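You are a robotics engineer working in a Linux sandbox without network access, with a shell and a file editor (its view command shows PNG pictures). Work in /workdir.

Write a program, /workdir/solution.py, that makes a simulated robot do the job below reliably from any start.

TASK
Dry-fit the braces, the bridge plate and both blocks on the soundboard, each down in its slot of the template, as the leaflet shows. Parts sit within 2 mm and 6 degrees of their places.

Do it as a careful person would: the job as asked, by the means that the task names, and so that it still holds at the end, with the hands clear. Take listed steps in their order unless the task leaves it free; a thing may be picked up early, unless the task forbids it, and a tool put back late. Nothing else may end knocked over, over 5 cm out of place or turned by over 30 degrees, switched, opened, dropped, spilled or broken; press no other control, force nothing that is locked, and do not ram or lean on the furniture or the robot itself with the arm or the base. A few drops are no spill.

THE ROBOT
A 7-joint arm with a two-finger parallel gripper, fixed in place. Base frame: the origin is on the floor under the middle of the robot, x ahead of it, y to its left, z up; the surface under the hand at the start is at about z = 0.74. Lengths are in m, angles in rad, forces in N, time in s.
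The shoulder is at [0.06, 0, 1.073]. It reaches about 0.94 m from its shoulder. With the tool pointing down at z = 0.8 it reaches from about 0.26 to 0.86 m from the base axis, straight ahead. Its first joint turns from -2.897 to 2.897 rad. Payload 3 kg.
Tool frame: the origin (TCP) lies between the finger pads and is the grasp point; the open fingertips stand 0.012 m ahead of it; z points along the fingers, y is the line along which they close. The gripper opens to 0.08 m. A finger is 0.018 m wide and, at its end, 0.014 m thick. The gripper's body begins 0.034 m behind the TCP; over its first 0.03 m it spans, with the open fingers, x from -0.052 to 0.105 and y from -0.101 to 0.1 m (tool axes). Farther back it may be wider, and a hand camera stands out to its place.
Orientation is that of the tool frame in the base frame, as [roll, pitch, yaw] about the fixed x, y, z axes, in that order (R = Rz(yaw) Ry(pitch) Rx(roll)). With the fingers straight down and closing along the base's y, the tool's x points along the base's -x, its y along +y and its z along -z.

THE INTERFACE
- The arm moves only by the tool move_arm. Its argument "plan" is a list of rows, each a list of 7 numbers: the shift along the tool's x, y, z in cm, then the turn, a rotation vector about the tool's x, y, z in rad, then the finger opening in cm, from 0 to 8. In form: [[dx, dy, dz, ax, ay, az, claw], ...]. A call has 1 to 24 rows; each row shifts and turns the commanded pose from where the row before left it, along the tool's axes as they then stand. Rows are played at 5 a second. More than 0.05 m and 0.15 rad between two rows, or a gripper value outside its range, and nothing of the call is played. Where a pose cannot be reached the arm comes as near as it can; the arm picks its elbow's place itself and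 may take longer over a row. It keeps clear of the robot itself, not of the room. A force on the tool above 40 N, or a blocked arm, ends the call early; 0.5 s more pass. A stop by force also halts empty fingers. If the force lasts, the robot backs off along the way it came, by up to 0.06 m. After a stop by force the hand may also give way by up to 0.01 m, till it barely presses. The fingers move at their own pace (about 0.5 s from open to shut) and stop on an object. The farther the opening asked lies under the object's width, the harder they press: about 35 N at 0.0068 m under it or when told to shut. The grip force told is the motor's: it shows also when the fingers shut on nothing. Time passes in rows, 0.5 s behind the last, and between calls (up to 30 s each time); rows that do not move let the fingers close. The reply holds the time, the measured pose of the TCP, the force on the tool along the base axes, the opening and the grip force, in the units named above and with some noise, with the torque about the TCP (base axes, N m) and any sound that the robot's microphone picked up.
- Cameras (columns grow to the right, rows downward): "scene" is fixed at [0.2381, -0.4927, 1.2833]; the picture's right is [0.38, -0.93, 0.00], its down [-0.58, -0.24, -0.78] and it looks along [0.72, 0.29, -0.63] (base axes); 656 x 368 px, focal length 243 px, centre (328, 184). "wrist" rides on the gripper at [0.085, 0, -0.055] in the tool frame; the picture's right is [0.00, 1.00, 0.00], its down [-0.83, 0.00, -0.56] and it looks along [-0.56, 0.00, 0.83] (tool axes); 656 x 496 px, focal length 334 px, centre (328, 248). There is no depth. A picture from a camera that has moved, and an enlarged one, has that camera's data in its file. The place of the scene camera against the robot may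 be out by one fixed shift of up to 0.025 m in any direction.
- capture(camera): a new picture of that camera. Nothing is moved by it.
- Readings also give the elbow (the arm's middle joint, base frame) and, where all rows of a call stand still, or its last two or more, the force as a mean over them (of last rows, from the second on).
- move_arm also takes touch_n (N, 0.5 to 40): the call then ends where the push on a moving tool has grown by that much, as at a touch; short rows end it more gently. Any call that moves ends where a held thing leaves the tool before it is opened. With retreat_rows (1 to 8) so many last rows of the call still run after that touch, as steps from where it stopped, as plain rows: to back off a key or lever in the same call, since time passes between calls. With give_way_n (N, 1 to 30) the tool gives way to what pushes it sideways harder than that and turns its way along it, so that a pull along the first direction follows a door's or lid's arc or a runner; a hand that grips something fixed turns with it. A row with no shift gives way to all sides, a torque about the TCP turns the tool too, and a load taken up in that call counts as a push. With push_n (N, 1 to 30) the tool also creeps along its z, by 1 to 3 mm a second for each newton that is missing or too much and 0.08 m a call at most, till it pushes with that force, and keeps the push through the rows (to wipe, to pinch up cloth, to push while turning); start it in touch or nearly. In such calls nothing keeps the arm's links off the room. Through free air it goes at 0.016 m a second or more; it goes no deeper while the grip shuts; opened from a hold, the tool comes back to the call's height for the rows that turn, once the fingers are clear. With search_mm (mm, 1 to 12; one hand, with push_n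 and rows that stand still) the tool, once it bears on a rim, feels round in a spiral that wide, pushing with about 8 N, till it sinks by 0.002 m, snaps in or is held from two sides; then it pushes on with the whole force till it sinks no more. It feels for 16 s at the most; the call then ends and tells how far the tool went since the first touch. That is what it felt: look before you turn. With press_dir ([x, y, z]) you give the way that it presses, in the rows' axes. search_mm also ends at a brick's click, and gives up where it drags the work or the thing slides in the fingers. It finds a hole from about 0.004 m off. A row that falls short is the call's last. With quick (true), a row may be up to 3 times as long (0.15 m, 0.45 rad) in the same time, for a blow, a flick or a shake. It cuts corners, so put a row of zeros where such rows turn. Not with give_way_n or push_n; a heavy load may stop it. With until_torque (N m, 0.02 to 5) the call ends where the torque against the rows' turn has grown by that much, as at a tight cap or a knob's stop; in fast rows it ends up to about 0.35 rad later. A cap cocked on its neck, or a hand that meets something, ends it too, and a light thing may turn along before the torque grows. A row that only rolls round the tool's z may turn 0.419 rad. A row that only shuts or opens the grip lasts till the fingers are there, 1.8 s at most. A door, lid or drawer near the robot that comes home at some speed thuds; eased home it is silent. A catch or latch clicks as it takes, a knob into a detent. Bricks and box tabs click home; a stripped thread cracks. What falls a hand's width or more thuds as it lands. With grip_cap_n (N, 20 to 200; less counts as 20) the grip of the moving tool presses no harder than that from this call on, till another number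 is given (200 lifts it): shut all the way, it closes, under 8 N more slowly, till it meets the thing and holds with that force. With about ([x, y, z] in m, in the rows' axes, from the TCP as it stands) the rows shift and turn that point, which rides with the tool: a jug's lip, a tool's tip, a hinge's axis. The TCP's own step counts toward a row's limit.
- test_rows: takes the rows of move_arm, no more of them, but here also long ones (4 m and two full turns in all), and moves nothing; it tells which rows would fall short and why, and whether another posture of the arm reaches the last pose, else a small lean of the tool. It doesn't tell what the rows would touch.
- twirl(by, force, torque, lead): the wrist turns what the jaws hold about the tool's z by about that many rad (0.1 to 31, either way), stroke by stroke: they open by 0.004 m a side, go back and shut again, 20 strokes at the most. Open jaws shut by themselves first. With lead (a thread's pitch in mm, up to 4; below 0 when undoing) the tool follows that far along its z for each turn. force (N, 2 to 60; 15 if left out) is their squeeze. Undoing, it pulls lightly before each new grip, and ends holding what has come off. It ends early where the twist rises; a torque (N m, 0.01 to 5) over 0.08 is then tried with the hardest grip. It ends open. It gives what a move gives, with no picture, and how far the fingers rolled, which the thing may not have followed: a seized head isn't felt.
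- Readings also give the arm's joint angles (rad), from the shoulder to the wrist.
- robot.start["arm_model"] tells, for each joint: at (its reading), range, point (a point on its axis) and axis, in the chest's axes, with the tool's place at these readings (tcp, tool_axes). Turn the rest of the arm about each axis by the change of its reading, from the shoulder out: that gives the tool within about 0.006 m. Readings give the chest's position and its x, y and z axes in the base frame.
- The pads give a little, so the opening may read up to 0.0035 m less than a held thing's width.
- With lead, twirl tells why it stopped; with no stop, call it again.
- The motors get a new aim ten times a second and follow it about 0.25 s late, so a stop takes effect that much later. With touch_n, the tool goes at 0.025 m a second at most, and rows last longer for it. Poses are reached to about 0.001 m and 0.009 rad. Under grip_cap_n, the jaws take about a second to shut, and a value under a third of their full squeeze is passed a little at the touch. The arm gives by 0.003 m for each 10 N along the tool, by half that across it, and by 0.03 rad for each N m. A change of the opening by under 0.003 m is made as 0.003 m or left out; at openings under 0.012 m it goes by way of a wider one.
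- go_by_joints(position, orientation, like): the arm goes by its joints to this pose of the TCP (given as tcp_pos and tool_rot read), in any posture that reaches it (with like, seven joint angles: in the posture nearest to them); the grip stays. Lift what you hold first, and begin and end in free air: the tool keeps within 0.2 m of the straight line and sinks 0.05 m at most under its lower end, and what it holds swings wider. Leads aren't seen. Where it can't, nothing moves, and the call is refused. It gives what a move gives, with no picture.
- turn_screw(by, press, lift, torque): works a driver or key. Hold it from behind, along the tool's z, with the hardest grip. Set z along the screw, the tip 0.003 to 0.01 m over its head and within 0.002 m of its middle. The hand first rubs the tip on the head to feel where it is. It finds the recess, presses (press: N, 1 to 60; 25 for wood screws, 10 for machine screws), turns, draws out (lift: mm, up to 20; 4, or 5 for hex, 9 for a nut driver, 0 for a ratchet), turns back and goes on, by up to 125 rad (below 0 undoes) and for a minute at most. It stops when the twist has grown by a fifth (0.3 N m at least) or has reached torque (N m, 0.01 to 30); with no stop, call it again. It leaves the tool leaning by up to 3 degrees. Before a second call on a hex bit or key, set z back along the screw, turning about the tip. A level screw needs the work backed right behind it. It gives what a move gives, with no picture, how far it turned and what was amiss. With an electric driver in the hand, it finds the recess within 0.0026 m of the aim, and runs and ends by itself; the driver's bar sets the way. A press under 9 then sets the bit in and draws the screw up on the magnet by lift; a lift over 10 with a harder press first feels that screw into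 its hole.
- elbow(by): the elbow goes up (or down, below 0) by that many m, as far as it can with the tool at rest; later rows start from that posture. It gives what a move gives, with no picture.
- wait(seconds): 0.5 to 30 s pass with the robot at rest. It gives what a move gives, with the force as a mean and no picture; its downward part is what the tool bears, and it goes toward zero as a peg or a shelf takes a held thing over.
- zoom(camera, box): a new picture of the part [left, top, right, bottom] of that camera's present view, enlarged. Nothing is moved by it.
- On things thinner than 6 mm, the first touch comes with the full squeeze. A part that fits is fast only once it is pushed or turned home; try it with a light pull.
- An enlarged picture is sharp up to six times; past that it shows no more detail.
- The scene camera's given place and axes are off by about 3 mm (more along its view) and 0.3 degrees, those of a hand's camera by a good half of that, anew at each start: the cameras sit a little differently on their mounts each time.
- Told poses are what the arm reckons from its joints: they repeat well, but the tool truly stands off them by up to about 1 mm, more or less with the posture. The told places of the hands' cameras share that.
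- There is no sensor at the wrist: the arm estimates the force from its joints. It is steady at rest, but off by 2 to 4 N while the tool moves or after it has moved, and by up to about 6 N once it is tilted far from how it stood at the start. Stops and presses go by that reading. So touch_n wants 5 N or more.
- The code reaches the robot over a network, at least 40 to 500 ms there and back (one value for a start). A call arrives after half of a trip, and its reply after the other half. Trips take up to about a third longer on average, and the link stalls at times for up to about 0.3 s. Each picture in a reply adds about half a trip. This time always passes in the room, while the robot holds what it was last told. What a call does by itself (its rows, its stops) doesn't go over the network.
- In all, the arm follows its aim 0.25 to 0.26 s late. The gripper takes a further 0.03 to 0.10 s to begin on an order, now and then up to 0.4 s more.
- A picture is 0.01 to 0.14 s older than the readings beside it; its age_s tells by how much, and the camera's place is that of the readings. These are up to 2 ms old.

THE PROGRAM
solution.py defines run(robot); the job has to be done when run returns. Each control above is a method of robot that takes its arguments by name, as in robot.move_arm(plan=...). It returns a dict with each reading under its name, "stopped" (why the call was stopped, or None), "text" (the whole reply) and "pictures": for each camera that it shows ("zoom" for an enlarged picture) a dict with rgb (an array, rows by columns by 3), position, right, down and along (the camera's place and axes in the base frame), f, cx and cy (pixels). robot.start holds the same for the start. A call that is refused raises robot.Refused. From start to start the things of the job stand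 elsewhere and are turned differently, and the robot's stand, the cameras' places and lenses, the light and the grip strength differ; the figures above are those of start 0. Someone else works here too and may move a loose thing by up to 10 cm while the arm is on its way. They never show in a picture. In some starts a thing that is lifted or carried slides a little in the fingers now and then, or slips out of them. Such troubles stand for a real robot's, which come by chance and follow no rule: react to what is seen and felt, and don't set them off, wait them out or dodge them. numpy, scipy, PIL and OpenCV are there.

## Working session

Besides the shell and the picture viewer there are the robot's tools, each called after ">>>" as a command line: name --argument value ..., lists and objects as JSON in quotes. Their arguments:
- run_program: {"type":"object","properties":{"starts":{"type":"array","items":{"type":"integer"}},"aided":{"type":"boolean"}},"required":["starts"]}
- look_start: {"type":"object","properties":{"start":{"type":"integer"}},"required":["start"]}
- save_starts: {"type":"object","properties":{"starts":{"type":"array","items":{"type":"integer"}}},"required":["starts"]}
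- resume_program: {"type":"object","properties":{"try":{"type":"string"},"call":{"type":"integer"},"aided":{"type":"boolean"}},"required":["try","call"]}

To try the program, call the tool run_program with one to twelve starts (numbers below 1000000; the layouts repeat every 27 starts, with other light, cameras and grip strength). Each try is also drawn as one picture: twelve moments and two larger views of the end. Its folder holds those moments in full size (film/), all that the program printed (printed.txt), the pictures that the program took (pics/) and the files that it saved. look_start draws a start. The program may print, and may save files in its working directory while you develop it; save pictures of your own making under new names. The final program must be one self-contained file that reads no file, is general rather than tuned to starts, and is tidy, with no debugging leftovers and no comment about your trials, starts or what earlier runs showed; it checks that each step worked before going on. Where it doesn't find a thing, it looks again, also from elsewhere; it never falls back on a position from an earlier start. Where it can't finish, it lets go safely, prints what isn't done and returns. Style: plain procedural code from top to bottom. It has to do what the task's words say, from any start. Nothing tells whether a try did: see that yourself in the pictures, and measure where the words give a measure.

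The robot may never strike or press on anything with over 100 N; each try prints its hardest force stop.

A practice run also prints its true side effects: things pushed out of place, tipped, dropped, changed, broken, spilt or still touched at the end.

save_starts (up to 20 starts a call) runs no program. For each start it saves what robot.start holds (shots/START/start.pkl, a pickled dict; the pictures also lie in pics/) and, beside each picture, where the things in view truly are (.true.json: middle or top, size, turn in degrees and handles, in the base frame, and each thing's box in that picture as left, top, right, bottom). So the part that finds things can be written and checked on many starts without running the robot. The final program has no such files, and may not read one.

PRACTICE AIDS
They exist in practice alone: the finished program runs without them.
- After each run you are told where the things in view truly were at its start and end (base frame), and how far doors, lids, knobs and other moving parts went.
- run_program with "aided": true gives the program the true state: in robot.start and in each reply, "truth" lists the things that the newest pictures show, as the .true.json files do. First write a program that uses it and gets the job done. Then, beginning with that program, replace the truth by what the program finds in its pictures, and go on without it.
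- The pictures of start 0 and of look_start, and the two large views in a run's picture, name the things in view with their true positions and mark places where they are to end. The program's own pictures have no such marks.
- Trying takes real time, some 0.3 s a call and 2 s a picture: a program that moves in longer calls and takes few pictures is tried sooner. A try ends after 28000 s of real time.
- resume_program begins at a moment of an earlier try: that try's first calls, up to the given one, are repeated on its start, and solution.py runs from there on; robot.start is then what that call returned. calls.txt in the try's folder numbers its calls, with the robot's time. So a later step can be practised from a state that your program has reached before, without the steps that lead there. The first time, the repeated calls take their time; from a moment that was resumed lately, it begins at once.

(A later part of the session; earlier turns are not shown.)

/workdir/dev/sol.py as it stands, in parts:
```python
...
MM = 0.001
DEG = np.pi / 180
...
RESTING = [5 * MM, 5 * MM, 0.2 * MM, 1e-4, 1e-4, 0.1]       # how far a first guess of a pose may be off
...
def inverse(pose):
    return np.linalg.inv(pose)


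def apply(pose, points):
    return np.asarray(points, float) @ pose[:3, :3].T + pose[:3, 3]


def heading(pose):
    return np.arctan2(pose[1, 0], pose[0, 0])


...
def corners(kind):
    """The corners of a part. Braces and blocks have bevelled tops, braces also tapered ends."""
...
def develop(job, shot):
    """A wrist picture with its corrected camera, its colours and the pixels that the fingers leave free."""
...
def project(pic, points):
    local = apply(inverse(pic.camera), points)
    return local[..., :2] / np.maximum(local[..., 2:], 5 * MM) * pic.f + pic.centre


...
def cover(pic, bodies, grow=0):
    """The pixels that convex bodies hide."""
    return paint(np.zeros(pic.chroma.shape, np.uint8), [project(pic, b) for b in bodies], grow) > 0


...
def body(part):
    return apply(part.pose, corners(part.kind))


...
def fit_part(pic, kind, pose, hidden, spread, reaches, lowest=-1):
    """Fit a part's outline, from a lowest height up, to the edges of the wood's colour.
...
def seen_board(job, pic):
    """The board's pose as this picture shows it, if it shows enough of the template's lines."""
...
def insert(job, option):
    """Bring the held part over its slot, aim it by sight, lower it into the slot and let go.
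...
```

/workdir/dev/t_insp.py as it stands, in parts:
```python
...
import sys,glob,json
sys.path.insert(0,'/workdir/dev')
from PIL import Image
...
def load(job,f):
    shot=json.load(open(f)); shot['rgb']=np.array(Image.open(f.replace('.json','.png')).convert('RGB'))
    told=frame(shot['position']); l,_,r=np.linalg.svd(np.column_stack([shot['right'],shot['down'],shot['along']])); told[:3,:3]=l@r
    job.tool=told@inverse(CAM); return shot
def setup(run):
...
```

View /workdir/runs/081_start120/film.png

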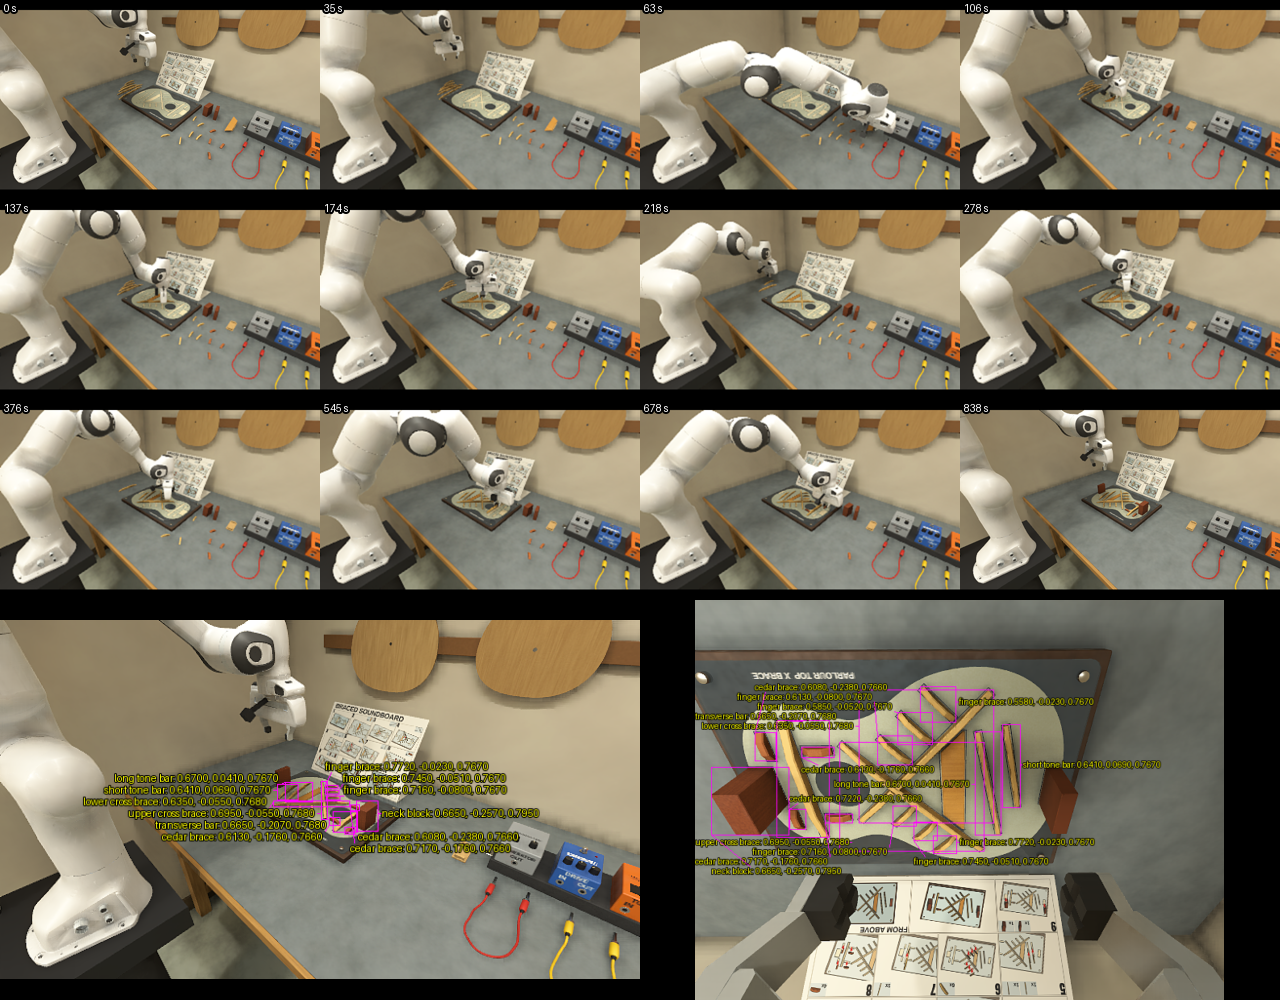

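```bash
cd /workdir; cat > dev/t_final.py <<'EOF'
"""Measure plate and tail block in the last pictures of clean runs, and draw close-ups."""
import sys,glob,os
sys.path.insert(0,'/workdir/dev')
from t_insp import *
tiles=[]
for run in sorted(os.path.basename(p) for p in glob.glob(f'/workdir/runs/{sys.argv[1]}')):
    job,S=setup(run); keys=list(S); line=run
    row=[]
    for idx in (0,17):
        part=job.parts[idx]; res=[]
        best=None
        for n in keys[-5:]:
            pic=develop(job,load(job,S[n]))
            board=seen_board(job,pic); goal=board@inverse(job.board)@part.pose
            hidden=cover(pic,[body(p) for p in job.parts if p is not part],1)
            pose,share,agree=fit_part(pic,part.kind,goal,hidden,RESTING,[6*MM,4*MM,2*MM,MM],2.5*MM)
            d=inverse(goal)@pose
            if share>0.5 and agree>0.8:
                res.append((np.hypot(*d[:2,3])/MM,heading(d)/DEG))
                dist=np.linalg.norm(pic.camera[:3,3]-goal[:3,3])
                if best is None or dist<best[0]: best=(dist,pic,goal,n)
        line+=f' | {part.kind}: '+' '.join(f'{a:.1f}mm/{b:.1f}deg' for a,b in res)
        _,pic,goal,n=best
        px=project(pic,apply(goal,corners(part.kind))); c=(px.min(0)+px.max(0))/2; h=np.ptp(px,axis=0).max()/2+22
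        im=Image.open(S[n].replace('.json','.png')).convert('RGB').crop((int(c[0]-h),int(c[1]-h),int(c[0]+h),int(c[1]+h))).resize((260,260),Image.LANCZOS)
        a=np.array(im); cv2.putText(a,run[-3:],(4,18),0,0.6,(0,255,255),2); row.append(a)
    tiles.append(np.hstack(row)); print(line,flush=True)
while len(tiles)%3: tiles.append(0*tiles[0])
Image.fromarray(np.vstack([np.hstack(tiles[i:i+3]) for i in range(0,len(tiles),3)])).save('/workdir/dev/final_sheet.png')
EOF
python3 dev/t_final.py '081_*' 2>&1 | grep -v "^board\|^seated\|^\[" | cut -c1-220
```

```text
081_start120 | bridge plate: 0.7mm/0.0deg 0.3mm/0.1deg | tail block: 0.9mm/0.4deg 1.0mm/-0.1deg 0.6mm/-0.1deg
081_start121 | bridge plate: 0.4mm/-0.0deg 0.3mm/0.1deg | tail block: 0.4mm/-0.0deg 0.7mm/0.0deg 0.9mm/0.1deg
081_start122 | bridge plate: 0.6mm/0.1deg 0.2mm/0.2deg | tail block: 0.2mm/0.6deg 1.2mm/0.1deg 0.8mm/0.2deg
081_start123 | bridge plate: 0.8mm/-0.2deg 0.3mm/-0.1deg | tail block: 0.8mm/0.1deg 1.1mm/-0.2deg 0.8mm/-0.1deg
081_start124 | bridge plate: 0.6mm/-0.2deg 0.1mm/-0.1deg | tail block: 0.8mm/-0.2deg 0.2mm/-0.2deg 0.4mm/-0.1deg
081_start125 | bridge plate: 0.5mm/0.0deg 0.3mm/0.0deg | tail block: 0.7mm/0.4deg 1.6mm/-0.1deg 1.0mm/-0.0deg
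081_start126 | bridge plate: 0.7mm/-0.1deg 0.2mm/-0.1deg | tail block: 1.4mm/0.3deg 1.7mm/0.1deg 0.8mm/0.1deg
081_start127 | bridge plate: 0.3mm/-0.1deg | tail block: 0.5mm/0.0deg 0.5mm/0.0deg
081_start128 | bridge plate: 0.9mm/0.3deg 0.2mm/0.3deg | tail block: 1.0mm/0.9deg 0.8mm/0.2deg 0.9mm/0.3deg
081_start129 | bridge plate: 0.5mm/0.1deg 0.2mm/0.3deg | tail block: 0.4mm/0.1deg 1.0mm/-0.1deg 0.4mm/-0.1deg
081_start130 | bridge plate: 0.7mm/-0.2deg 0.5mm/-0.1deg | tail block: 0.9mm/-0.1deg 1.7mm/-0.1deg 1.1mm/-0.1deg
081_start131 | bridge plate: 0.4mm/-0.3deg 0.1mm/-0.2deg | tail block: 0.1mm/-0.0deg 0.3mm/-0.2deg 0.2mm/-0.1deg
```

View /workdir/dev/final_sheet.png

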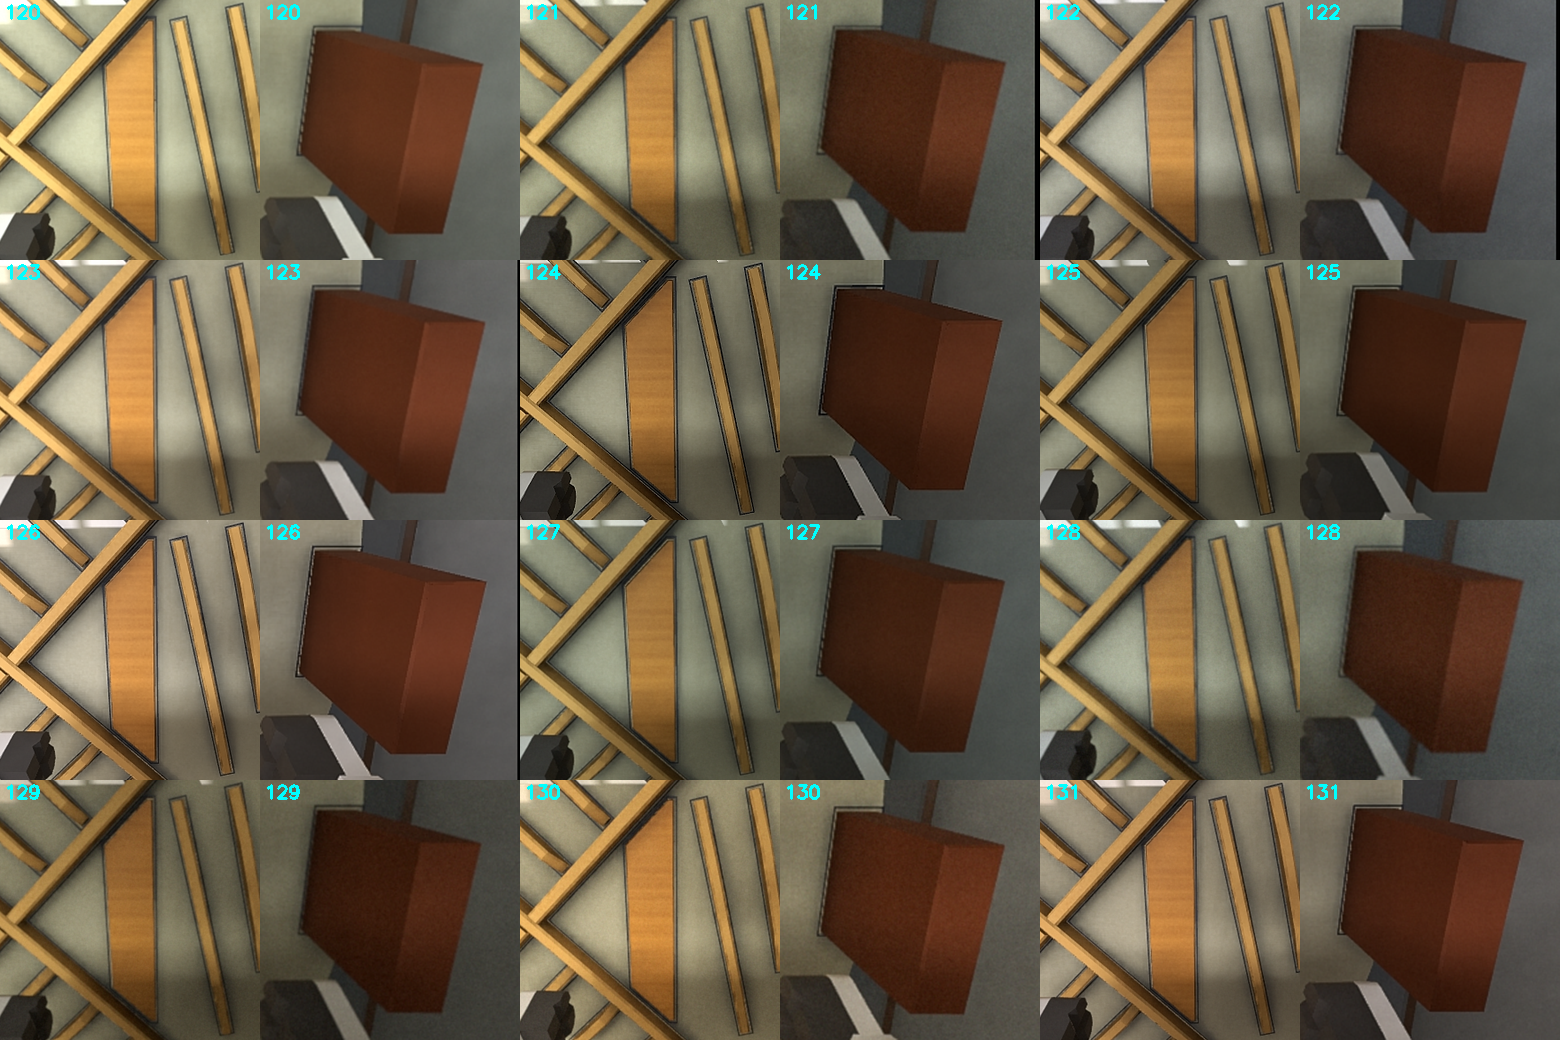

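```bash
cd /workdir; head -30 runs/081_start127/calls.txt | cut -c1-200; grep -n -i "stop\|thud\|left the\|slip" runs/081_start1*/calls.txt | grep -v "touch" | cut -c1-220 | head -40; cat runs/081_start1*/printed.txt | sort | uniq -c
```

```text
1 5.5 s move_arm
2 6.8 s move_arm
3 10.1 s move_arm
4 11.2 s wait
5 12.1 s move_arm
6 15.9 s move_arm
7 16.0 s capture
8 19.7 s move_arm
9 19.8 s capture
10 23.5 s move_arm
11 23.6 s capture
12 27.4 s move_arm
13 27.4 s capture
14 35.3 s move_arm
15 36.6 s move_arm
16 36.6 s capture
17 48.7 s move_arm
18 50.0 s move_arm
19 50.0 s capture
20 56.5 s move_arm
21 59.0 s move_arm
22 60.0 s move_arm
23 61.3 s move_arm
24 66.2 s move_arm
25 66.2 s capture
26 72.7 s move_arm
27 77.0 s move_arm
28 77.8 s move_arm
29 78.8 s move_arm
30 80.3 s move_arm
     12 All parts sit in their slots.
```

```bash
cd /workdir; cat > dev/t_rec.py <<'EOF'
"""List the straight-down search pictures of clean runs and draw the close ones."""
import sys,glob,os,json
import numpy as np, cv2
from PIL import Image
tiles=[]
for run in sorted(glob.glob(f'/workdir/runs/{sys.argv[1]}')):
    hits=[]
    for f in sorted(glob.glob(run+'/pics/*_wrist.json')):
        s=json.load(open(f))
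        if s['along'][2]<-0.9995: hits.append((int(os.path.basename(f)[:3]),s['position'],f))
    print(os.path.basename(run),[(n,np.round(p,2).tolist()) for n,p,f in hits])
    for n,p,f in hits:
        if p[2]<1.0:
            a=np.array(Image.open(f.replace('.json','.png')).convert('RGB').crop((130,60,530,400)).resize((260,221)))
            cv2.putText(a,f'{run[-3:]}:{n}',(4,18),0,0.6,(0,255,255),2); tiles.append(a)
while len(tiles)%6: tiles.append(0*tiles[0])
Image.fromarray(np.vstack([np.hstack(tiles[i:i+6]) for i in range(0,len(tiles),6)])).save('/workdir/dev/rec_sheet.png')
EOF
python3 dev/t_rec.py '081_*'
```

```text
081_start120 []
081_start121 [(136, [0.75, 0.46, 0.91])]
081_start122 [(89, [0.6, 0.23, 0.99])]
081_start123 []
081_start124 []
081_start125 [(262, [0.55, -0.02, 1.04]), (264, [0.55, -0.02, 0.93]), (279, [0.42, -0.29, 1.02]), (281, [0.42, -0.29, 0.91])]
081_start126 [(163, [0.52, -0.39, 1.02]), (165, [0.47, -0.43, 0.91])]
081_start127 [(45, [0.37, -0.41, 1.02]), (47, [0.36, -0.41, 0.91]), (244, [0.45, -0.25, 1.02]), (246, [0.42, -0.19, 0.91])]
081_start128 [(39, [0.62, -0.11, 1.13]), (41, [0.47, -0.18, 0.91]), (58, [0.39, 0.32, 1.02]), (63, [0.39, 0.32, 0.91]), (77, [0.37, 0.29, 1.02]), (82, [0.34, 0.26, 0.91])]
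081_start129 [(205, [0.61, -0.05, 1.08]), (207, [0.6, -0.11, 0.93]), (221, [0.42, -0.26, 1.02]), (223, [0.42, -0.27, 0.91])]
081_start130 [(85, [0.63, 0.18, 0.99])]
081_start131 [(246, [0.42, -0.32, 1.02]), (248, [0.42, -0.33, 0.91])]
```

>>> run_program --starts '[132,133,134,135,136,137,138,139,140,141,142,143]' --aided false

```text
start 132: the program ran to its end; ended at 1544 s after 572 calls; force stops 0; side effects: none; picture: runs/082_start132/film.png
truly, at the start (base frame, m): lower cross brace middle [0.749, 0.216, 0.748], turned 0.0 degrees; upper cross brace middle [0.742, 0.254, 0.747], turned 2.0 degrees; transverse bar middle [0.638, 0.297, 0.747], turned 3.0 degrees; long tone bar middle [0.677, 0.342, 0.746], turned 4.0 degrees; short tone bar middle [0.634, 0.395, 0.746], turned 24.0 degrees; finger brace middle [0.547, -0.337, 0.746], turned -33.0 degrees; finger brace middle [0.615, -0.352, 0.746], turned -8.0 degrees; finger brace middle [0.457, -0.37, 0.746], turned 6.0 degrees; finger brace middle [0.609, -0.324, 0.746], turned 5.0 degrees; finger brace middle [0.648, -0.476, 0.746], turned 29.0 degrees; finger brace middle [0.608, -0.432, 0.746], turned 19.0 degrees; cedar brace middle [0.479, -0.429, 0.745], turned -26.0 degrees; cedar brace middle [0.755, -0.387, 0.745], turned 32.0 degrees; cedar brace middle [0.455, -0.47, 0.745], turned 22.0 degrees; cedar brace middle [0.59, -0.549, 0.745], turned -28.0 degrees; neck block middle [0.864, -0.324, 0.774], turned -101.0 degrees
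truly, at the end (base frame, m): lower cross brace middle [0.635, -0.055, 0.768], turned -45.0 degrees; upper cross brace middle [0.695, -0.055, 0.768], turned -135.0 degrees; transverse bar middle [0.665, -0.207, 0.768], turned 0.0 degrees; long tone bar middle [0.67, 0.04, 0.767], turned 13.0 degrees; short tone bar middle [0.641, 0.069, 0.767], turned 13.0 degrees; finger brace middle [0.614, -0.079, 0.767], turned -135.0 degrees; finger brace middle [0.586, -0.051, 0.767], turned 45.0 degrees; finger brace middle [0.716, -0.079, 0.767], turned -45.0 degrees; finger brace middle [0.557, -0.023, 0.767], turned 46.0 degrees; finger brace middle [0.773, -0.023, 0.767], turned -45.0 degrees; finger brace middle [0.745, -0.051, 0.767], turned -45.0 degrees; cedar brace middle [0.722, -0.238, 0.766], turned 1.0 degrees; cedar brace middle [0.608, -0.238, 0.766], turned 0.0 degrees; cedar brace middle [0.613, -0.176, 0.766], turned 90.0 degrees; cedar brace middle [0.717, -0.176, 0.766], turned -90.0 degrees; neck block middle [0.665, -0.257, 0.795], turned 90.0 degrees
All parts sit in their slots.

start 133: the program ran to its end; ended at 850 s after 339 calls; force stops 0; side effects: none; picture: runs/082_start133/film.png
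truly, at the start (base frame, m): lower cross brace middle [0.651, 0.187, 0.748], turned 1.0 degrees; upper cross brace middle [0.672, 0.253, 0.747], turned 0.0 degrees; transverse bar middle [0.666, 0.3, 0.747], turned -3.0 degrees; long tone bar middle [0.697, 0.341, 0.746], turned -4.0 degrees; short tone bar middle [0.714, 0.415, 0.746], turned 23.0 degrees; finger brace middle [0.526, -0.344, 0.746], turned 4.0 degrees; finger brace middle [0.614, -0.352, 0.746], turned -7.0 degrees; finger brace middle [0.457, -0.283, 0.746], turned 7.0 degrees; finger brace middle [0.747, -0.416, 0.746], turned -29.0 degrees; finger brace middle [0.444, -0.352, 0.746], turned -3.0 degrees; finger brace middle [0.561, -0.41, 0.746], turned -24.0 degrees; cedar brace middle [0.585, -0.472, 0.745], turned 0.0 degrees; cedar brace middle [0.649, -0.452, 0.745], turned -2.0 degrees; cedar brace middle [0.465, -0.418, 0.745], turned 15.0 degrees; cedar brace middle [0.615, -0.526, 0.745], turned 16.0 degrees; neck block middle [0.746, -0.362, 0.774], turned -85.0 degrees
truly, at the end (base frame, m): lower cross brace middle [0.635, -0.055, 0.768], turned -45.0 degrees; upper cross brace middle [0.695, -0.055, 0.768], turned -135.0 degrees; transverse bar middle [0.665, -0.207, 0.768], turned 0.0 degrees; long tone bar middle [0.67, 0.041, 0.767], turned 13.0 degrees; short tone bar middle [0.641, 0.069, 0.767], turned 13.0 degrees; finger brace middle [0.585, -0.051, 0.767], turned 45.0 degrees; finger brace middle [0.716, -0.08, 0.767], turned -45.0 degrees; finger brace middle [0.557, -0.023, 0.767], turned 45.0 degrees; finger brace middle [0.773, -0.023, 0.767], turned -45.0 degrees; finger brace middle [0.613, -0.08, 0.767], turned 45.0 degrees; finger brace middle [0.744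, -0.051, 0.767], turned -45.0 degrees; cedar brace middle [0.613, -0.176, 0.766], turned -90.0 degrees; cedar brace middle [0.722, -0.238, 0.766], turned 0.0 degrees; cedar brace middle [0.608, -0.238, 0.766], turned 0.0 degrees; cedar brace middle [0.717, -0.176, 0.766], turned 90.0 degrees; neck block middle [0.665, -0.257, 0.795], turned -90.0 degrees
All parts sit in their slots.

start 134: the program ran to its end; ended at 1020 s after 401 calls; force stops 0; side effects: none; picture: runs/082_start134/film.png
truly, at the start (base frame, m): lower cross brace middle [0.602, 0.188, 0.748], turned 1.0 degrees; upper cross brace middle [0.681, 0.239, 0.747], turned -2.0 degrees; transverse bar middle [0.595, 0.285, 0.747], turned 0.0 degrees; long tone bar middle [0.7, 0.326, 0.746], turned 0.0 degrees; short tone bar middle [0.554, 0.357, 0.746], turned -2.0 degrees; finger brace middle [0.465, -0.334, 0.746], turned 8.0 degrees; finger brace middle [0.745, -0.357, 0.746], turned 34.0 degrees; finger brace middle [0.586, -0.398, 0.746], turned -1.0 degrees; finger brace middle [0.611, -0.37, 0.746], turned 4.0 degrees; finger brace middle [0.507, -0.395, 0.746], turned 16.0 degrees; finger brace middle [0.619, -0.44, 0.746], turned -20.0 degrees; cedar brace middle [0.488, -0.462, 0.745], turned 24.0 degrees; cedar brace middle [0.655, -0.478, 0.745], turned 13.0 degrees; cedar brace middle [0.526, -0.533, 0.745], turned -18.0 degrees; cedar brace middle [0.541, -0.472, 0.745], turned -29.0 degrees; neck block middle [0.822, -0.366, 0.774], turned -60.0 degrees
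truly, at the end (base frame, m): lower cross brace middle [0.635, -0.055, 0.768], turned -45.0 degrees; upper cross brace middle [0.695, -0.055, 0.768], turned -135.0 degrees; transverse bar middle [0.665, -0.206, 0.768], turned 0.0 degrees; long tone bar middle [0.669, 0.042, 0.767], turned 13.0 degrees; short tone bar middle [0.641, 0.069, 0.767], turned 13.0 degrees; finger brace middle [0.585, -0.051, 0.767], turned 45.0 degrees; finger brace middle [0.557, -0.023, 0.767], turned 45.0 degrees; finger brace middle [0.716, -0.079, 0.767], turned 135.0 degrees; finger brace middle [0.613, -0.08, 0.767], turned 46.0 degrees; finger brace middle [0.744, -0.051, 0.767], turned -45.0 degrees; finger brace middle [0.772, -0.023, 0.767], turned -45.0 degrees; cedar brace middle [0.608, -0.237, 0.766], turned 0.0 degrees; cedar brace middle [0.613, -0.176, 0.766], turned 90.0 degrees; cedar brace middle [0.717, -0.176, 0.766], turned -90.0 degrees; cedar brace middle [0.722, -0.238, 0.766], turned 1.0 degrees; neck block middle [0.665, -0.257, 0.795], turned -90.0 degrees
All parts sit in their slots.

start 135: the program ran to its end; ended at 967 s after 358 calls; force stops 0; side effects: none; picture: runs/082_start135/film.png
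truly, at the start (base frame, m): lower cross brace middle [0.686, 0.226, 0.748], turned -2.0 degrees; upper cross brace middle [0.714, 0.257, 0.747], turned 0.0 degrees; transverse bar middle [0.781, 0.196, 0.747], turned 1.0 degrees; long tone bar middle [0.578, 0.323, 0.746], turned 7.0 degrees; short tone bar middle [0.559, 0.387, 0.746], turned -23.0 degrees; finger brace middle [0.581, -0.326, 0.746], turned -5.0 degrees; finger brace middle [0.721, -0.358, 0.746], turned -16.0 degrees; finger brace middle [0.498, -0.336, 0.746], turned -3.0 degrees; finger brace middle [0.624, -0.375, 0.746], turned 30.0 degrees; finger brace middle [0.624, -0.481, 0.746], turned -17.0 degrees; finger brace middle [0.62, -0.442, 0.746], turned -11.0 degrees; cedar brace middle [0.501, -0.427, 0.745], turned -21.0 degrees; cedar brace middle [0.535, -0.465, 0.745], turned -22.0 degrees; cedar brace middle [0.52, -0.509, 0.745], turned 7.0 degrees; cedar brace middle [0.675, -0.554, 0.745], turned 10.0 degrees; neck block middle [0.823, -0.347, 0.774], turned -93.0 degrees
truly, at the end (base frame, m): lower cross brace middle [0.635, -0.055, 0.768], turned -45.0 degrees; upper cross brace middle [0.696, -0.055, 0.768], turned -135.0 degrees; transverse bar middle [0.665, -0.207, 0.768], turned 0.0 degrees; long tone bar middle [0.67, 0.041, 0.767], turned 13.0 degrees; short tone bar middle [0.641, 0.069, 0.767], turned 13.0 degrees; finger brace middle [0.558, -0.023, 0.767], turned -135.0 degrees; finger brace middle [0.613, -0.08, 0.767], turned 45.0 degrees; finger brace middle [0.585, -0.052, 0.767], turned 45.0 degrees; finger brace middle [0.717, -0.08, 0.767], turned -45.0 degrees; finger brace middle [0.773, -0.024, 0.767], turned -45.0 degrees; finger brace middle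 [0.745, -0.051, 0.767], turned -45.0 degrees; cedar brace middle [0.722, -0.238, 0.766], turned 0.0 degrees; cedar brace middle [0.613, -0.176, 0.766], turned -90.0 degrees; cedar brace middle [0.717, -0.176, 0.766], turned 90.0 degrees; cedar brace middle [0.608, -0.238, 0.766], turned 0.0 degrees; neck block middle [0.665, -0.257, 0.795], turned -90.0 degrees
All parts sit in their slots.

start 136: the program ran to its end; ended at 1043 s after 386 calls; force stops 0; side effects: none; picture: runs/082_start136/film.png
truly, at the start (base frame, m): lower cross brace middle [0.715, 0.295, 0.748], turned 4.0 degrees; upper cross brace middle [0.743, 0.35, 0.747], turned 0.0 degrees; transverse bar middle [0.656, 0.399, 0.747], turned 0.0 degrees; long tone bar middle [0.679, 0.431, 0.746], turned 2.0 degrees; finger brace middle [0.461, -0.182, 0.746], turned -29.0 degrees; finger brace middle [0.531, -0.242, 0.746], turned 20.0 degrees; finger brace middle [0.457, -0.241, 0.746], turned 0.0 degrees; finger brace middle [0.664, -0.252, 0.746], turned 17.0 degrees; finger brace middle [0.476, -0.331, 0.746], turned -19.0 degrees; finger brace middle [0.57, -0.283, 0.746], turned -20.0 degrees; cedar brace middle [0.57, -0.358, 0.745], turned 2.0 degrees; cedar brace middle [0.657, -0.363, 0.745], turned -1.0 degrees; cedar brace middle [0.515, -0.403, 0.745], turned 34.0 degrees; cedar brace middle [0.714, -0.304, 0.745], turned -16.0 degrees; neck block middle [0.753, -0.245, 0.774], turned -95.0 degrees; tail block middle [0.861, -0.299, 0.774], turned -82.0 degrees
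truly, at the end (base frame, m): lower cross brace middle [0.635, 0.045, 0.768], turned -45.0 degrees; upper cross brace middle [0.695, 0.045, 0.768], turned -135.0 degrees; transverse bar middle [0.665, -0.107, 0.768], turned 0.0 degrees; long tone bar middle [0.67, 0.141, 0.767], turned 13.0 degrees; short tone bar middle [0.641, 0.168, 0.767], turned 13.0 degrees; finger brace middle [0.586, 0.049, 0.767], turned 46.0 degrees; finger brace middle [0.717, 0.02, 0.767], turned -45.0 degrees; finger brace middle [0.613, 0.02, 0.767], turned 45.0 degrees; finger brace middle [0.557, 0.077, 0.767], turned -135.0 degrees; finger brace middle [0.772, 0.077, 0.767], turned -45.0 degrees; finger brace middle [0.744, 0.049, 0.767], turned -45.0 degrees; cedar brace middle [0.722, -0.138, 0.766], turned 0.0 degrees; cedar brace middle [0.613, -0.076, 0.766], turned -89.0 degrees; cedar brace middle [0.717, -0.076, 0.766], turned 90.0 degrees; cedar brace middle [0.608, -0.138, 0.766], turned 0.0 degrees; neck block middle [0.665, -0.157, 0.795], turned -90.0 degrees
All parts sit in their slots.

start 137: the program ran to its end; ended at 986 s after 346 calls; force stops 0; side effects: none; picture: runs/082_start137/film.png
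truly, at the start (base frame, m): lower cross brace middle [0.684, 0.303, 0.748], turned 4.0 degrees; upper cross brace middle [0.737, 0.347, 0.747], turned 4.0 degrees; transverse bar middle [0.689, 0.386, 0.747], turned -3.0 degrees; long tone bar middle [0.814, 0.429, 0.746], turned 9.0 degrees; short tone bar middle [0.682, 0.508, 0.746], turned -18.0 degrees; finger brace middle [0.447, -0.199, 0.746], turned 8.0 degrees; finger brace middle [0.728, -0.251, 0.746], turned -20.0 degrees; finger brace middle [0.642, -0.236, 0.746], turned 13.0 degrees; finger brace middle [0.579, -0.281, 0.746], turned 17.0 degrees; finger brace middle [0.548, -0.316, 0.746], turned -14.0 degrees; finger brace middle [0.75, -0.353, 0.746], turned -3.0 degrees; cedar brace middle [0.459, -0.258, 0.745], turned 19.0 degrees; cedar brace middle [0.722, -0.321, 0.745], turned -21.0 degrees; cedar brace middle [0.47, -0.331, 0.745], turned -7.0 degrees; cedar brace middle [0.595, -0.367, 0.745], turned -33.0 degrees; neck block middle [0.801, -0.234, 0.774], turned -82.0 degrees
truly, at the end (base frame, m): lower cross brace middle [0.635, 0.045, 0.768], turned -45.0 degrees; upper cross brace middle [0.695, 0.045, 0.768], turned -135.0 degrees; transverse bar middle [0.665, -0.107, 0.768], turned 0.0 degrees; long tone bar middle [0.67, 0.141, 0.767], turned -167.0 degrees; short tone bar middle [0.641, 0.168, 0.767], turned 13.0 degrees; finger brace middle [0.557, 0.077, 0.767], turned 45.0 degrees; finger brace middle [0.613, 0.02, 0.767], turned -135.0 degrees; finger brace middle [0.585, 0.048, 0.767], turned 45.0 degrees; finger brace middle [0.716, 0.02, 0.767], turned -45.0 degrees; finger brace middle [0.744, 0.048, 0.767], turned -45.0 degrees; finger brace middle [0.773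, 0.076, 0.767], turned -45.0 degrees; cedar brace middle [0.608, -0.138, 0.766], turned 0.0 degrees; cedar brace middle [0.722, -0.138, 0.766], turned 0.0 degrees; cedar brace middle [0.613, -0.076, 0.766], turned -90.0 degrees; cedar brace middle [0.717, -0.076, 0.766], turned -90.0 degrees; neck block middle [0.665, -0.157, 0.795], turned -90.0 degrees
All parts sit in their slots.

start 138: the program ran to its end; ended at 827 s after 320 calls; force stops 0; side effects: none; picture: runs/082_start138/film.png
truly, at the start (base frame, m): lower cross brace middle [0.752, 0.192, 0.748], turned -13.0 degrees; upper cross brace middle [0.704, 0.254, 0.747], turned -1.0 degrees; transverse bar middle [0.731, 0.302, 0.747], turned 0.0 degrees; long tone bar middle [0.626, 0.336, 0.746], turned -1.0 degrees; short tone bar middle [0.772, 0.399, 0.746], turned 21.0 degrees; finger brace middle [0.556, -0.337, 0.746], turned -3.0 degrees; finger brace middle [0.667, -0.343, 0.746], turned -6.0 degrees; finger brace middle [0.585, -0.401, 0.746], turned -3.0 degrees; finger brace middle [0.666, -0.378, 0.746], turned 4.0 degrees; finger brace middle [0.453, -0.31, 0.746], turned 20.0 degrees; finger brace middle [0.592, -0.465, 0.746], turned 26.0 degrees; cedar brace middle [0.506, -0.373, 0.745], turned 12.0 degrees; cedar brace middle [0.675, -0.46, 0.745], turned 7.0 degrees; cedar brace middle [0.574, -0.521, 0.745], turned 17.0 degrees; cedar brace middle [0.532, -0.458, 0.745], turned -29.0 degrees; neck block middle [0.745, -0.35, 0.774], turned -113.0 degrees
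truly, at the end (base frame, m): lower cross brace middle [0.635, -0.055, 0.768], turned -45.0 degrees; upper cross brace middle [0.695, -0.055, 0.768], turned -135.0 degrees; transverse bar middle [0.665, -0.207, 0.768], turned 0.0 degrees; long tone bar middle [0.67, 0.04, 0.767], turned 13.0 degrees; short tone bar middle [0.641, 0.069, 0.767], turned 13.0 degrees; finger brace middle [0.557, -0.024, 0.767], turned 45.0 degrees; finger brace middle [0.613, -0.08, 0.767], turned 45.0 degrees; finger brace middle [0.744, -0.052, 0.767], turned -45.0 degrees; finger brace middle [0.716, -0.08, 0.767], turned -45.0 degrees; finger brace middle [0.585, -0.051, 0.767], turned 45.0 degrees; finger brace middle [0.773, -0.023, 0.767], turned -45.0 degrees; cedar brace middle [0.608, -0.238, 0.766], turned 0.0 degrees; cedar brace middle [0.722, -0.238, 0.766], turned 0.0 degrees; cedar brace middle [0.717, -0.176, 0.766], turned 90.0 degrees; cedar brace middle [0.613, -0.176, 0.766], turned -90.0 degrees; neck block middle [0.665, -0.257, 0.795], turned -90.0 degrees
All parts sit in their slots.

start 139: the program ran to its end; ended at 1325 s after 454 calls; force stops 0; side effects: none; picture: runs/082_start139/film.png
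truly, at the start (base frame, m): lower cross brace middle [0.682, 0.192, 0.748], turned 4.0 degrees; upper cross brace middle [0.674, 0.252, 0.747], turned 2.0 degrees; transverse bar middle [0.71, 0.305, 0.747], turned 1.0 degrees; long tone bar middle [0.68, 0.34, 0.746], turned -5.0 degrees; short tone bar middle [0.626, 0.413, 0.746], turned 6.0 degrees; finger brace middle [0.562, -0.344, 0.746], turned 27.0 degrees; finger brace middle [0.689, -0.351, 0.746], turned -8.0 degrees; finger brace middle [0.516, -0.389, 0.746], turned 11.0 degrees; finger brace middle [0.633, -0.396, 0.746], turned 2.0 degrees; finger brace middle [0.489, -0.317, 0.746], turned -17.0 degrees; finger brace middle [0.644, -0.43, 0.746], turned -2.0 degrees; cedar brace middle [0.479, -0.481, 0.745], turned -17.0 degrees; cedar brace middle [0.726, -0.447, 0.745], turned 6.0 degrees; cedar brace middle [0.603, -0.474, 0.745], turned 26.0 degrees; cedar brace middle [0.755, -0.545, 0.745], turned -25.0 degrees; neck block middle [0.822, -0.368, 0.774], turned -119.0 degrees
truly, at the end (base frame, m): lower cross brace middle [0.635, -0.055, 0.768], turned -45.0 degrees; upper cross brace middle [0.695, -0.055, 0.768], turned -135.0 degrees; transverse bar middle [0.665, -0.207, 0.768], turned 0.0 degrees; long tone bar middle [0.67, 0.041, 0.767], turned 13.0 degrees; short tone bar middle [0.641, 0.069, 0.767], turned 13.0 degrees; finger brace middle [0.716, -0.08, 0.767], turned -45.0 degrees; finger brace middle [0.557, -0.024, 0.767], turned -135.0 degrees; finger brace middle [0.745, -0.051, 0.767], turned -45.0 degrees; finger brace middle [0.772, -0.023, 0.767], turned -45.0 degrees; finger brace middle [0.585, -0.052, 0.767], turned -135.0 degrees; finger brace middle [0.614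, -0.079, 0.767], turned -134.0 degrees; cedar brace middle [0.717, -0.176, 0.766], turned -90.0 degrees; cedar brace middle [0.722, -0.238, 0.766], turned 0.0 degrees; cedar brace middle [0.613, -0.176, 0.766], turned 90.0 degrees; cedar brace middle [0.608, -0.238, 0.766], turned 180.0 degrees; neck block middle [0.665, -0.257, 0.795], turned -90.0 degrees
All parts sit in their slots.

start 140: the program ran to its end; ended at 937 s after 336 calls; force stops 0; side effects: none; picture: runs/082_start140/film.png
truly, at the start (base frame, m): lower cross brace middle [0.635, 0.203, 0.748], turned -9.0 degrees; upper cross brace middle [0.666, 0.256, 0.747], turned -2.0 degrees; transverse bar middle [0.705, 0.295, 0.747], turned 2.0 degrees; long tone bar middle [0.691, 0.332, 0.746], turned 3.0 degrees; short tone bar middle [0.683, 0.408, 0.746], turned -30.0 degrees; finger brace middle [0.475, -0.339, 0.746], turned 0.0 degrees; finger brace middle [0.698, -0.331, 0.746], turned 16.0 degrees; finger brace middle [0.585, -0.388, 0.746], turned 10.0 degrees; finger brace middle [0.578, -0.343, 0.746], turned -25.0 degrees; finger brace middle [0.532, -0.426, 0.746], turned -32.0 degrees; finger brace middle [0.664, -0.394, 0.746], turned 0.0 degrees; cedar brace middle [0.508, -0.367, 0.745], turned -11.0 degrees; cedar brace middle [0.607, -0.454, 0.745], turned 7.0 degrees; cedar brace middle [0.472, -0.494, 0.745], turned -10.0 degrees; cedar brace middle [0.605, -0.542, 0.745], turned -21.0 degrees; neck block middle [0.773, -0.336, 0.774], turned -97.0 degrees
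truly, at the end (base frame, m): lower cross brace middle [0.635, -0.055, 0.768], turned -45.0 degrees; upper cross brace middle [0.694, -0.055, 0.768], turned -135.0 degrees; transverse bar middle [0.665, -0.206, 0.768], turned 0.0 degrees; long tone bar middle [0.67, 0.041, 0.767], turned 13.0 degrees; short tone bar middle [0.641, 0.07, 0.767], turned 13.0 degrees; finger brace middle [0.585, -0.051, 0.767], turned 45.0 degrees; finger brace middle [0.557, -0.023, 0.767], turned 44.0 degrees; finger brace middle [0.716, -0.079, 0.767], turned -45.0 degrees; finger brace middle [0.614, -0.079, 0.767], turned 45.0 degrees; finger brace middle [0.773, -0.022, 0.767], turned -45.0 degrees; finger brace middle [0.745, -0.051, 0.767], turned -45.0 degrees; cedar brace middle [0.608, -0.238, 0.766], turned 0.0 degrees; cedar brace middle [0.722, -0.238, 0.766], turned 0.0 degrees; cedar brace middle [0.613, -0.176, 0.766], turned -90.0 degrees; cedar brace middle [0.717, -0.176, 0.766], turned -90.0 degrees; neck block middle [0.665, -0.257, 0.795], turned -90.0 degrees
All parts sit in their slots.

start 141: the program ran to its end; ended at 1035 s after 417 calls; force stops 0; side effects: none; picture: runs/082_start141/film.png
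truly, at the start (base frame, m): lower cross brace middle [0.566, 0.201, 0.748], turned -5.0 degrees; upper cross brace middle [0.607, 0.243, 0.747], turned 3.0 degrees; transverse bar middle [0.607, 0.284, 0.747], turned -4.0 degrees; long tone bar middle [0.613, 0.347, 0.746], turned 1.0 degrees; short tone bar middle [0.673, 0.389, 0.746], turned -4.0 degrees; finger brace middle [0.505, -0.318, 0.746], turned -22.0 degrees; finger brace middle [0.437, -0.3, 0.746], turned -18.0 degrees; cedar brace middle [0.519, -0.5, 0.745], turned -28.0 degrees; cedar brace middle [0.512, -0.457, 0.745], turned 36.0 degrees; cedar brace middle [0.445, -0.47, 0.745], turned 7.0 degrees; neck block middle [0.782, -0.342, 0.774], turned -77.0 degrees; tail block middle [0.759, -0.419, 0.774], turned -84.0 degrees; bridge plate middle [0.776, -0.489, 0.755], turned -86.0 degrees
truly, at the end (base frame, m): lower cross brace middle [0.635, -0.055, 0.768], turned -45.0 degrees; upper cross brace middle [0.695, -0.055, 0.768], turned -135.0 degrees; transverse bar middle [0.665, -0.206, 0.768], turned 0.0 degrees; long tone bar middle [0.67, 0.041, 0.767], turned 13.0 degrees; short tone bar middle [0.64, 0.07, 0.767], turned 13.0 degrees; finger brace middle [0.557, -0.023, 0.767], turned 45.0 degrees; finger brace middle [0.585, -0.051, 0.767], turned 45.0 degrees; finger brace middle [0.614, -0.079, 0.767], turned 45.0 degrees; finger brace middle [0.745, -0.051, 0.767], turned -45.0 degrees; finger brace middle [0.716, -0.079, 0.767], turned -45.0 degrees; finger brace middle [0.773, -0.023, 0.767], turned -45.0 degrees; cedar brace middle [0.717, -0.176, 0.766], turned -90.0 degrees; cedar brace middle [0.722, -0.238, 0.766], turned 0.0 degrees; cedar brace middle [0.613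, -0.175, 0.766], turned 90.0 degrees; cedar brace middle [0.608, -0.238, 0.766], turned 1.0 degrees; neck block middle [0.665, -0.256, 0.795], turned -90.0 degrees
All parts sit in their slots.

start 142: the program ran to its end; ended at 1000 s after 403 calls; force stops 1, the hardest at 40 N; side effects: none; picture: runs/082_start142/film.png
truly, at the start (base frame, m): lower cross brace middle [0.692, 0.189, 0.748], turned -2.0 degrees; upper cross brace middle [0.641, 0.244, 0.747], turned 2.0 degrees; transverse bar middle [0.729, 0.3, 0.747], turned 0.0 degrees; long tone bar middle [0.653, 0.339, 0.746], turned 2.0 degrees; short tone bar middle [0.646, 0.391, 0.746], turned 11.0 degrees; finger brace middle [0.452, -0.222, 0.746], turned -10.0 degrees; finger brace middle [0.683, -0.344, 0.746], turned 27.0 degrees; finger brace middle [0.517, -0.341, 0.746], turned -24.0 degrees; finger brace middle [0.581, -0.388, 0.746], turned 4.0 degrees; finger brace middle [0.463, -0.394, 0.746], turned 13.0 degrees; finger brace middle [0.696, -0.397, 0.746], turned 2.0 degrees; cedar brace middle [0.476, -0.434, 0.745], turned -13.0 degrees; cedar brace middle [0.64, -0.478, 0.745], turned -13.0 degrees; cedar brace middle [0.544, -0.493, 0.745], turned -26.0 degrees; cedar brace middle [0.754, -0.527, 0.745], turned -11.0 degrees; neck block middle [0.793, -0.354, 0.774], turned -94.0 degrees
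truly, at the end (base frame, m): lower cross brace middle [0.635, -0.054, 0.768], turned -45.0 degrees; upper cross brace middle [0.695, -0.054, 0.768], turned -135.0 degrees; transverse bar middle [0.665, -0.207, 0.768], turned 0.0 degrees; long tone bar middle [0.67, 0.041, 0.767], turned 13.0 degrees; short tone bar middle [0.64, 0.069, 0.767], turned 13.0 degrees; finger brace middle [0.585, -0.051, 0.767], turned 46.0 degrees; finger brace middle [0.717, -0.08, 0.767], turned -44.0 degrees; finger brace middle [0.613, -0.079, 0.767], turned 45.0 degrees; finger brace middle [0.744, -0.051, 0.767], turned -45.0 degrees; finger brace middle [0.772, -0.023, 0.767], turned -45.0 degrees; finger brace middle [0.557, -0.023, 0.767], turned 46.0 degrees; cedar brace middle [0.613, -0.176, 0.766], turned -89.0 degrees; cedar brace middle [0.722, -0.238, 0.766], turned 0.0 degrees; cedar brace middle [0.717, -0.175, 0.766], turned -90.0 degrees; cedar brace middle [0.608, -0.238, 0.766], turned 0.0 degrees; neck block middle [0.665, -0.256, 0.795], turned -90.0 degrees
All parts sit in their slots.

start 143: the program ran to its end; ended at 949 s after 339 calls; force stops 1, the hardest at 40 N; side effects: none; picture: runs/082_start143/film.png
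truly, at the start (base frame, m): lower cross brace middle [0.688, 0.192, 0.748], turned -6.0 degrees; upper cross brace middle [0.707, 0.244, 0.747], turned -5.0 degrees; transverse bar middle [0.555, 0.293, 0.747], turned 0.0 degrees; long tone bar middle [0.717, 0.333, 0.746], turned -8.0 degrees; short tone bar middle [0.742, 0.291, 0.746], turned 6.0 degrees; finger brace middle [0.496, -0.36, 0.746], turned -22.0 degrees; finger brace middle [0.615, -0.341, 0.746], turned 11.0 degrees; finger brace middle [0.54, -0.398, 0.746], turned -11.0 degrees; finger brace middle [0.712, -0.338, 0.746], turned 0.0 degrees; finger brace middle [0.484, -0.322, 0.746], turned -1.0 degrees; finger brace middle [0.626, -0.389, 0.746], turned 9.0 degrees; cedar brace middle [0.593, -0.476, 0.745], turned -10.0 degrees; cedar brace middle [0.654, -0.483, 0.745], turned 2.0 degrees; cedar brace middle [0.584, -0.536, 0.745], turned -28.0 degrees; cedar brace middle [0.637, -0.535, 0.745], turned -14.0 degrees; neck block middle [0.813, -0.332, 0.774], turned -79.0 degrees
truly, at the end (base frame, m): lower cross brace middle [0.635, -0.055, 0.768], turned -45.0 degrees; upper cross brace middle [0.695, -0.055, 0.768], turned -135.0 degrees; transverse bar middle [0.665, -0.207, 0.768], turned 0.0 degrees; long tone bar middle [0.67, 0.041, 0.767], turned 13.0 degrees; short tone bar middle [0.641, 0.069, 0.767], turned 13.0 degrees; finger brace middle [0.716, -0.08, 0.767], turned -45.0 degrees; finger brace middle [0.614, -0.08, 0.767], turned 46.0 degrees; finger brace middle [0.772, -0.023, 0.767], turned -45.0 degrees; finger brace middle [0.585, -0.051, 0.767], turned 45.0 degrees; finger brace middle [0.557, -0.023, 0.767], turned 45.0 degrees; finger brace middle [0.744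, -0.052, 0.767], turned -45.0 degrees; cedar brace middle [0.608, -0.238, 0.766], turned 0.0 degrees; cedar brace middle [0.722, -0.238, 0.766], turned 0.0 degrees; cedar brace middle [0.717, -0.176, 0.766], turned -90.0 degrees; cedar brace middle [0.613, -0.176, 0.766], turned -90.0 degrees; neck block middle [0.665, -0.257, 0.795], turned -90.0 degrees
All parts sit in their slots.
```

```bash
cd /workdir; python3 dev/t_final.py '082_*' 2>&1 | grep -v "^board\|^seated\|^\[" | cut -c1-220; python3 dev/t_rec.py '081_*' >/dev/null; cp dev/rec_sheet.png dev/rec_081.png; python3 dev/t_rec.py '082_*'; cp dev/rec_sheet.png dev/rec_082.png
```

```text
082_start132 | bridge plate: 0.7mm/0.2deg 0.2mm/0.2deg | tail block: 1.3mm/0.1deg 0.5mm/0.1deg 0.7mm/0.0deg
082_start133 | bridge plate: 0.2mm/-0.2deg 0.3mm/-0.0deg | tail block: 1.0mm/0.2deg 0.5mm/0.0deg 0.8mm/0.1deg
082_start134 | bridge plate: 0.6mm/-0.2deg 0.3mm/-0.1deg | tail block: 0.3mm/0.2deg 1.1mm/0.1deg 0.5mm/0.2deg
082_start135 | bridge plate: 1.2mm/0.1deg 0.3mm/0.2deg | tail block: 1.2mm/0.0deg 0.2mm/-0.1deg 0.4mm/-0.1deg
082_start136 | bridge plate: 0.4mm/-0.2deg 0.6mm/-0.1deg | tail block: 0.9mm/0.2deg 1.4mm/-0.1deg 1.4mm/-0.1deg
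082_start137 | bridge plate: 0.4mm/0.1deg | tail block: 0.4mm/0.1deg 0.3mm/0.1deg
082_start138 | bridge plate: 1.4mm/-0.3deg 0.3mm/-0.1deg | tail block: 0.6mm/-0.3deg 1.4mm/-0.0deg 0.6mm/-0.0deg
082_start139 | bridge plate: 0.3mm/0.1deg 0.2mm/0.2deg | tail block: 1.0mm/0.0deg 0.4mm/-0.1deg 0.8mm/-0.0deg
082_start140 | bridge plate: 0.6mm/-0.2deg 0.0mm/-0.1deg | tail block: 0.8mm/0.1deg 0.3mm/-0.3deg 0.3mm/-0.2deg
082_start141 | bridge plate: 0.5mm/0.1deg 0.4mm/0.3deg | tail block: 0.8mm/0.7deg 0.6mm/0.2deg 0.6mm/0.2deg
082_start142 | bridge plate: 0.7mm/-0.0deg 0.4mm/0.1deg | tail block: 0.6mm/0.4deg 0.9mm/0.2deg 0.5mm/0.3deg
082_start143 | bridge plate: 0.5mm/-0.1deg 0.4mm/-0.1deg | tail block: 0.7mm/0.2deg 1.5mm/-0.1deg 1.0mm/-0.1deg
082_start132 [(383, [0.58, -0.35, 0.91]), (418, [0.61, -0.24, 1.06]), (420, [0.61, -0.24, 0.93])]
082_start133 []
082_start134 [(88, [0.63, 0.26, 0.99])]
082_start135 [(132, [0.57, 0.34, 1.06])]
082_start136 [(226, [0.46, -0.35, 1.02]), (228, [0.46, -0.35, 0.91])]
082_start137 []
082_start138 []
082_start139 [(95, [0.62, 0.19, 0.99]), (311, [0.56, -0.02, 1.04]), (313, [0.56, -0.03, 0.93]), (328, [0.55, 0.24, 1.02]), (330, [0.55, 0.24, 0.91])]
082_start140 []
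082_start141 [(55, [0.66, 0.0, 1.06]), (57, [0.64, 0.03, 0.93]), (66, [0.65, 0.03, 1.04]), (69, [0.69, 0.05, 0.93]), (187, [0.64, 0.07, 1.06]), (189, [0.64, 0.1, 0.93]), (326, [0.46, -0.36, 1.02]), (328, [0.46, -0.36, 0.91])]
082_start142 [(41, [0.37, -0.48, 1.06]), (43, [0.37, -0.48, 0.91])]
082_start143 [(89, [0.64, 0.2, 0.99])]
```

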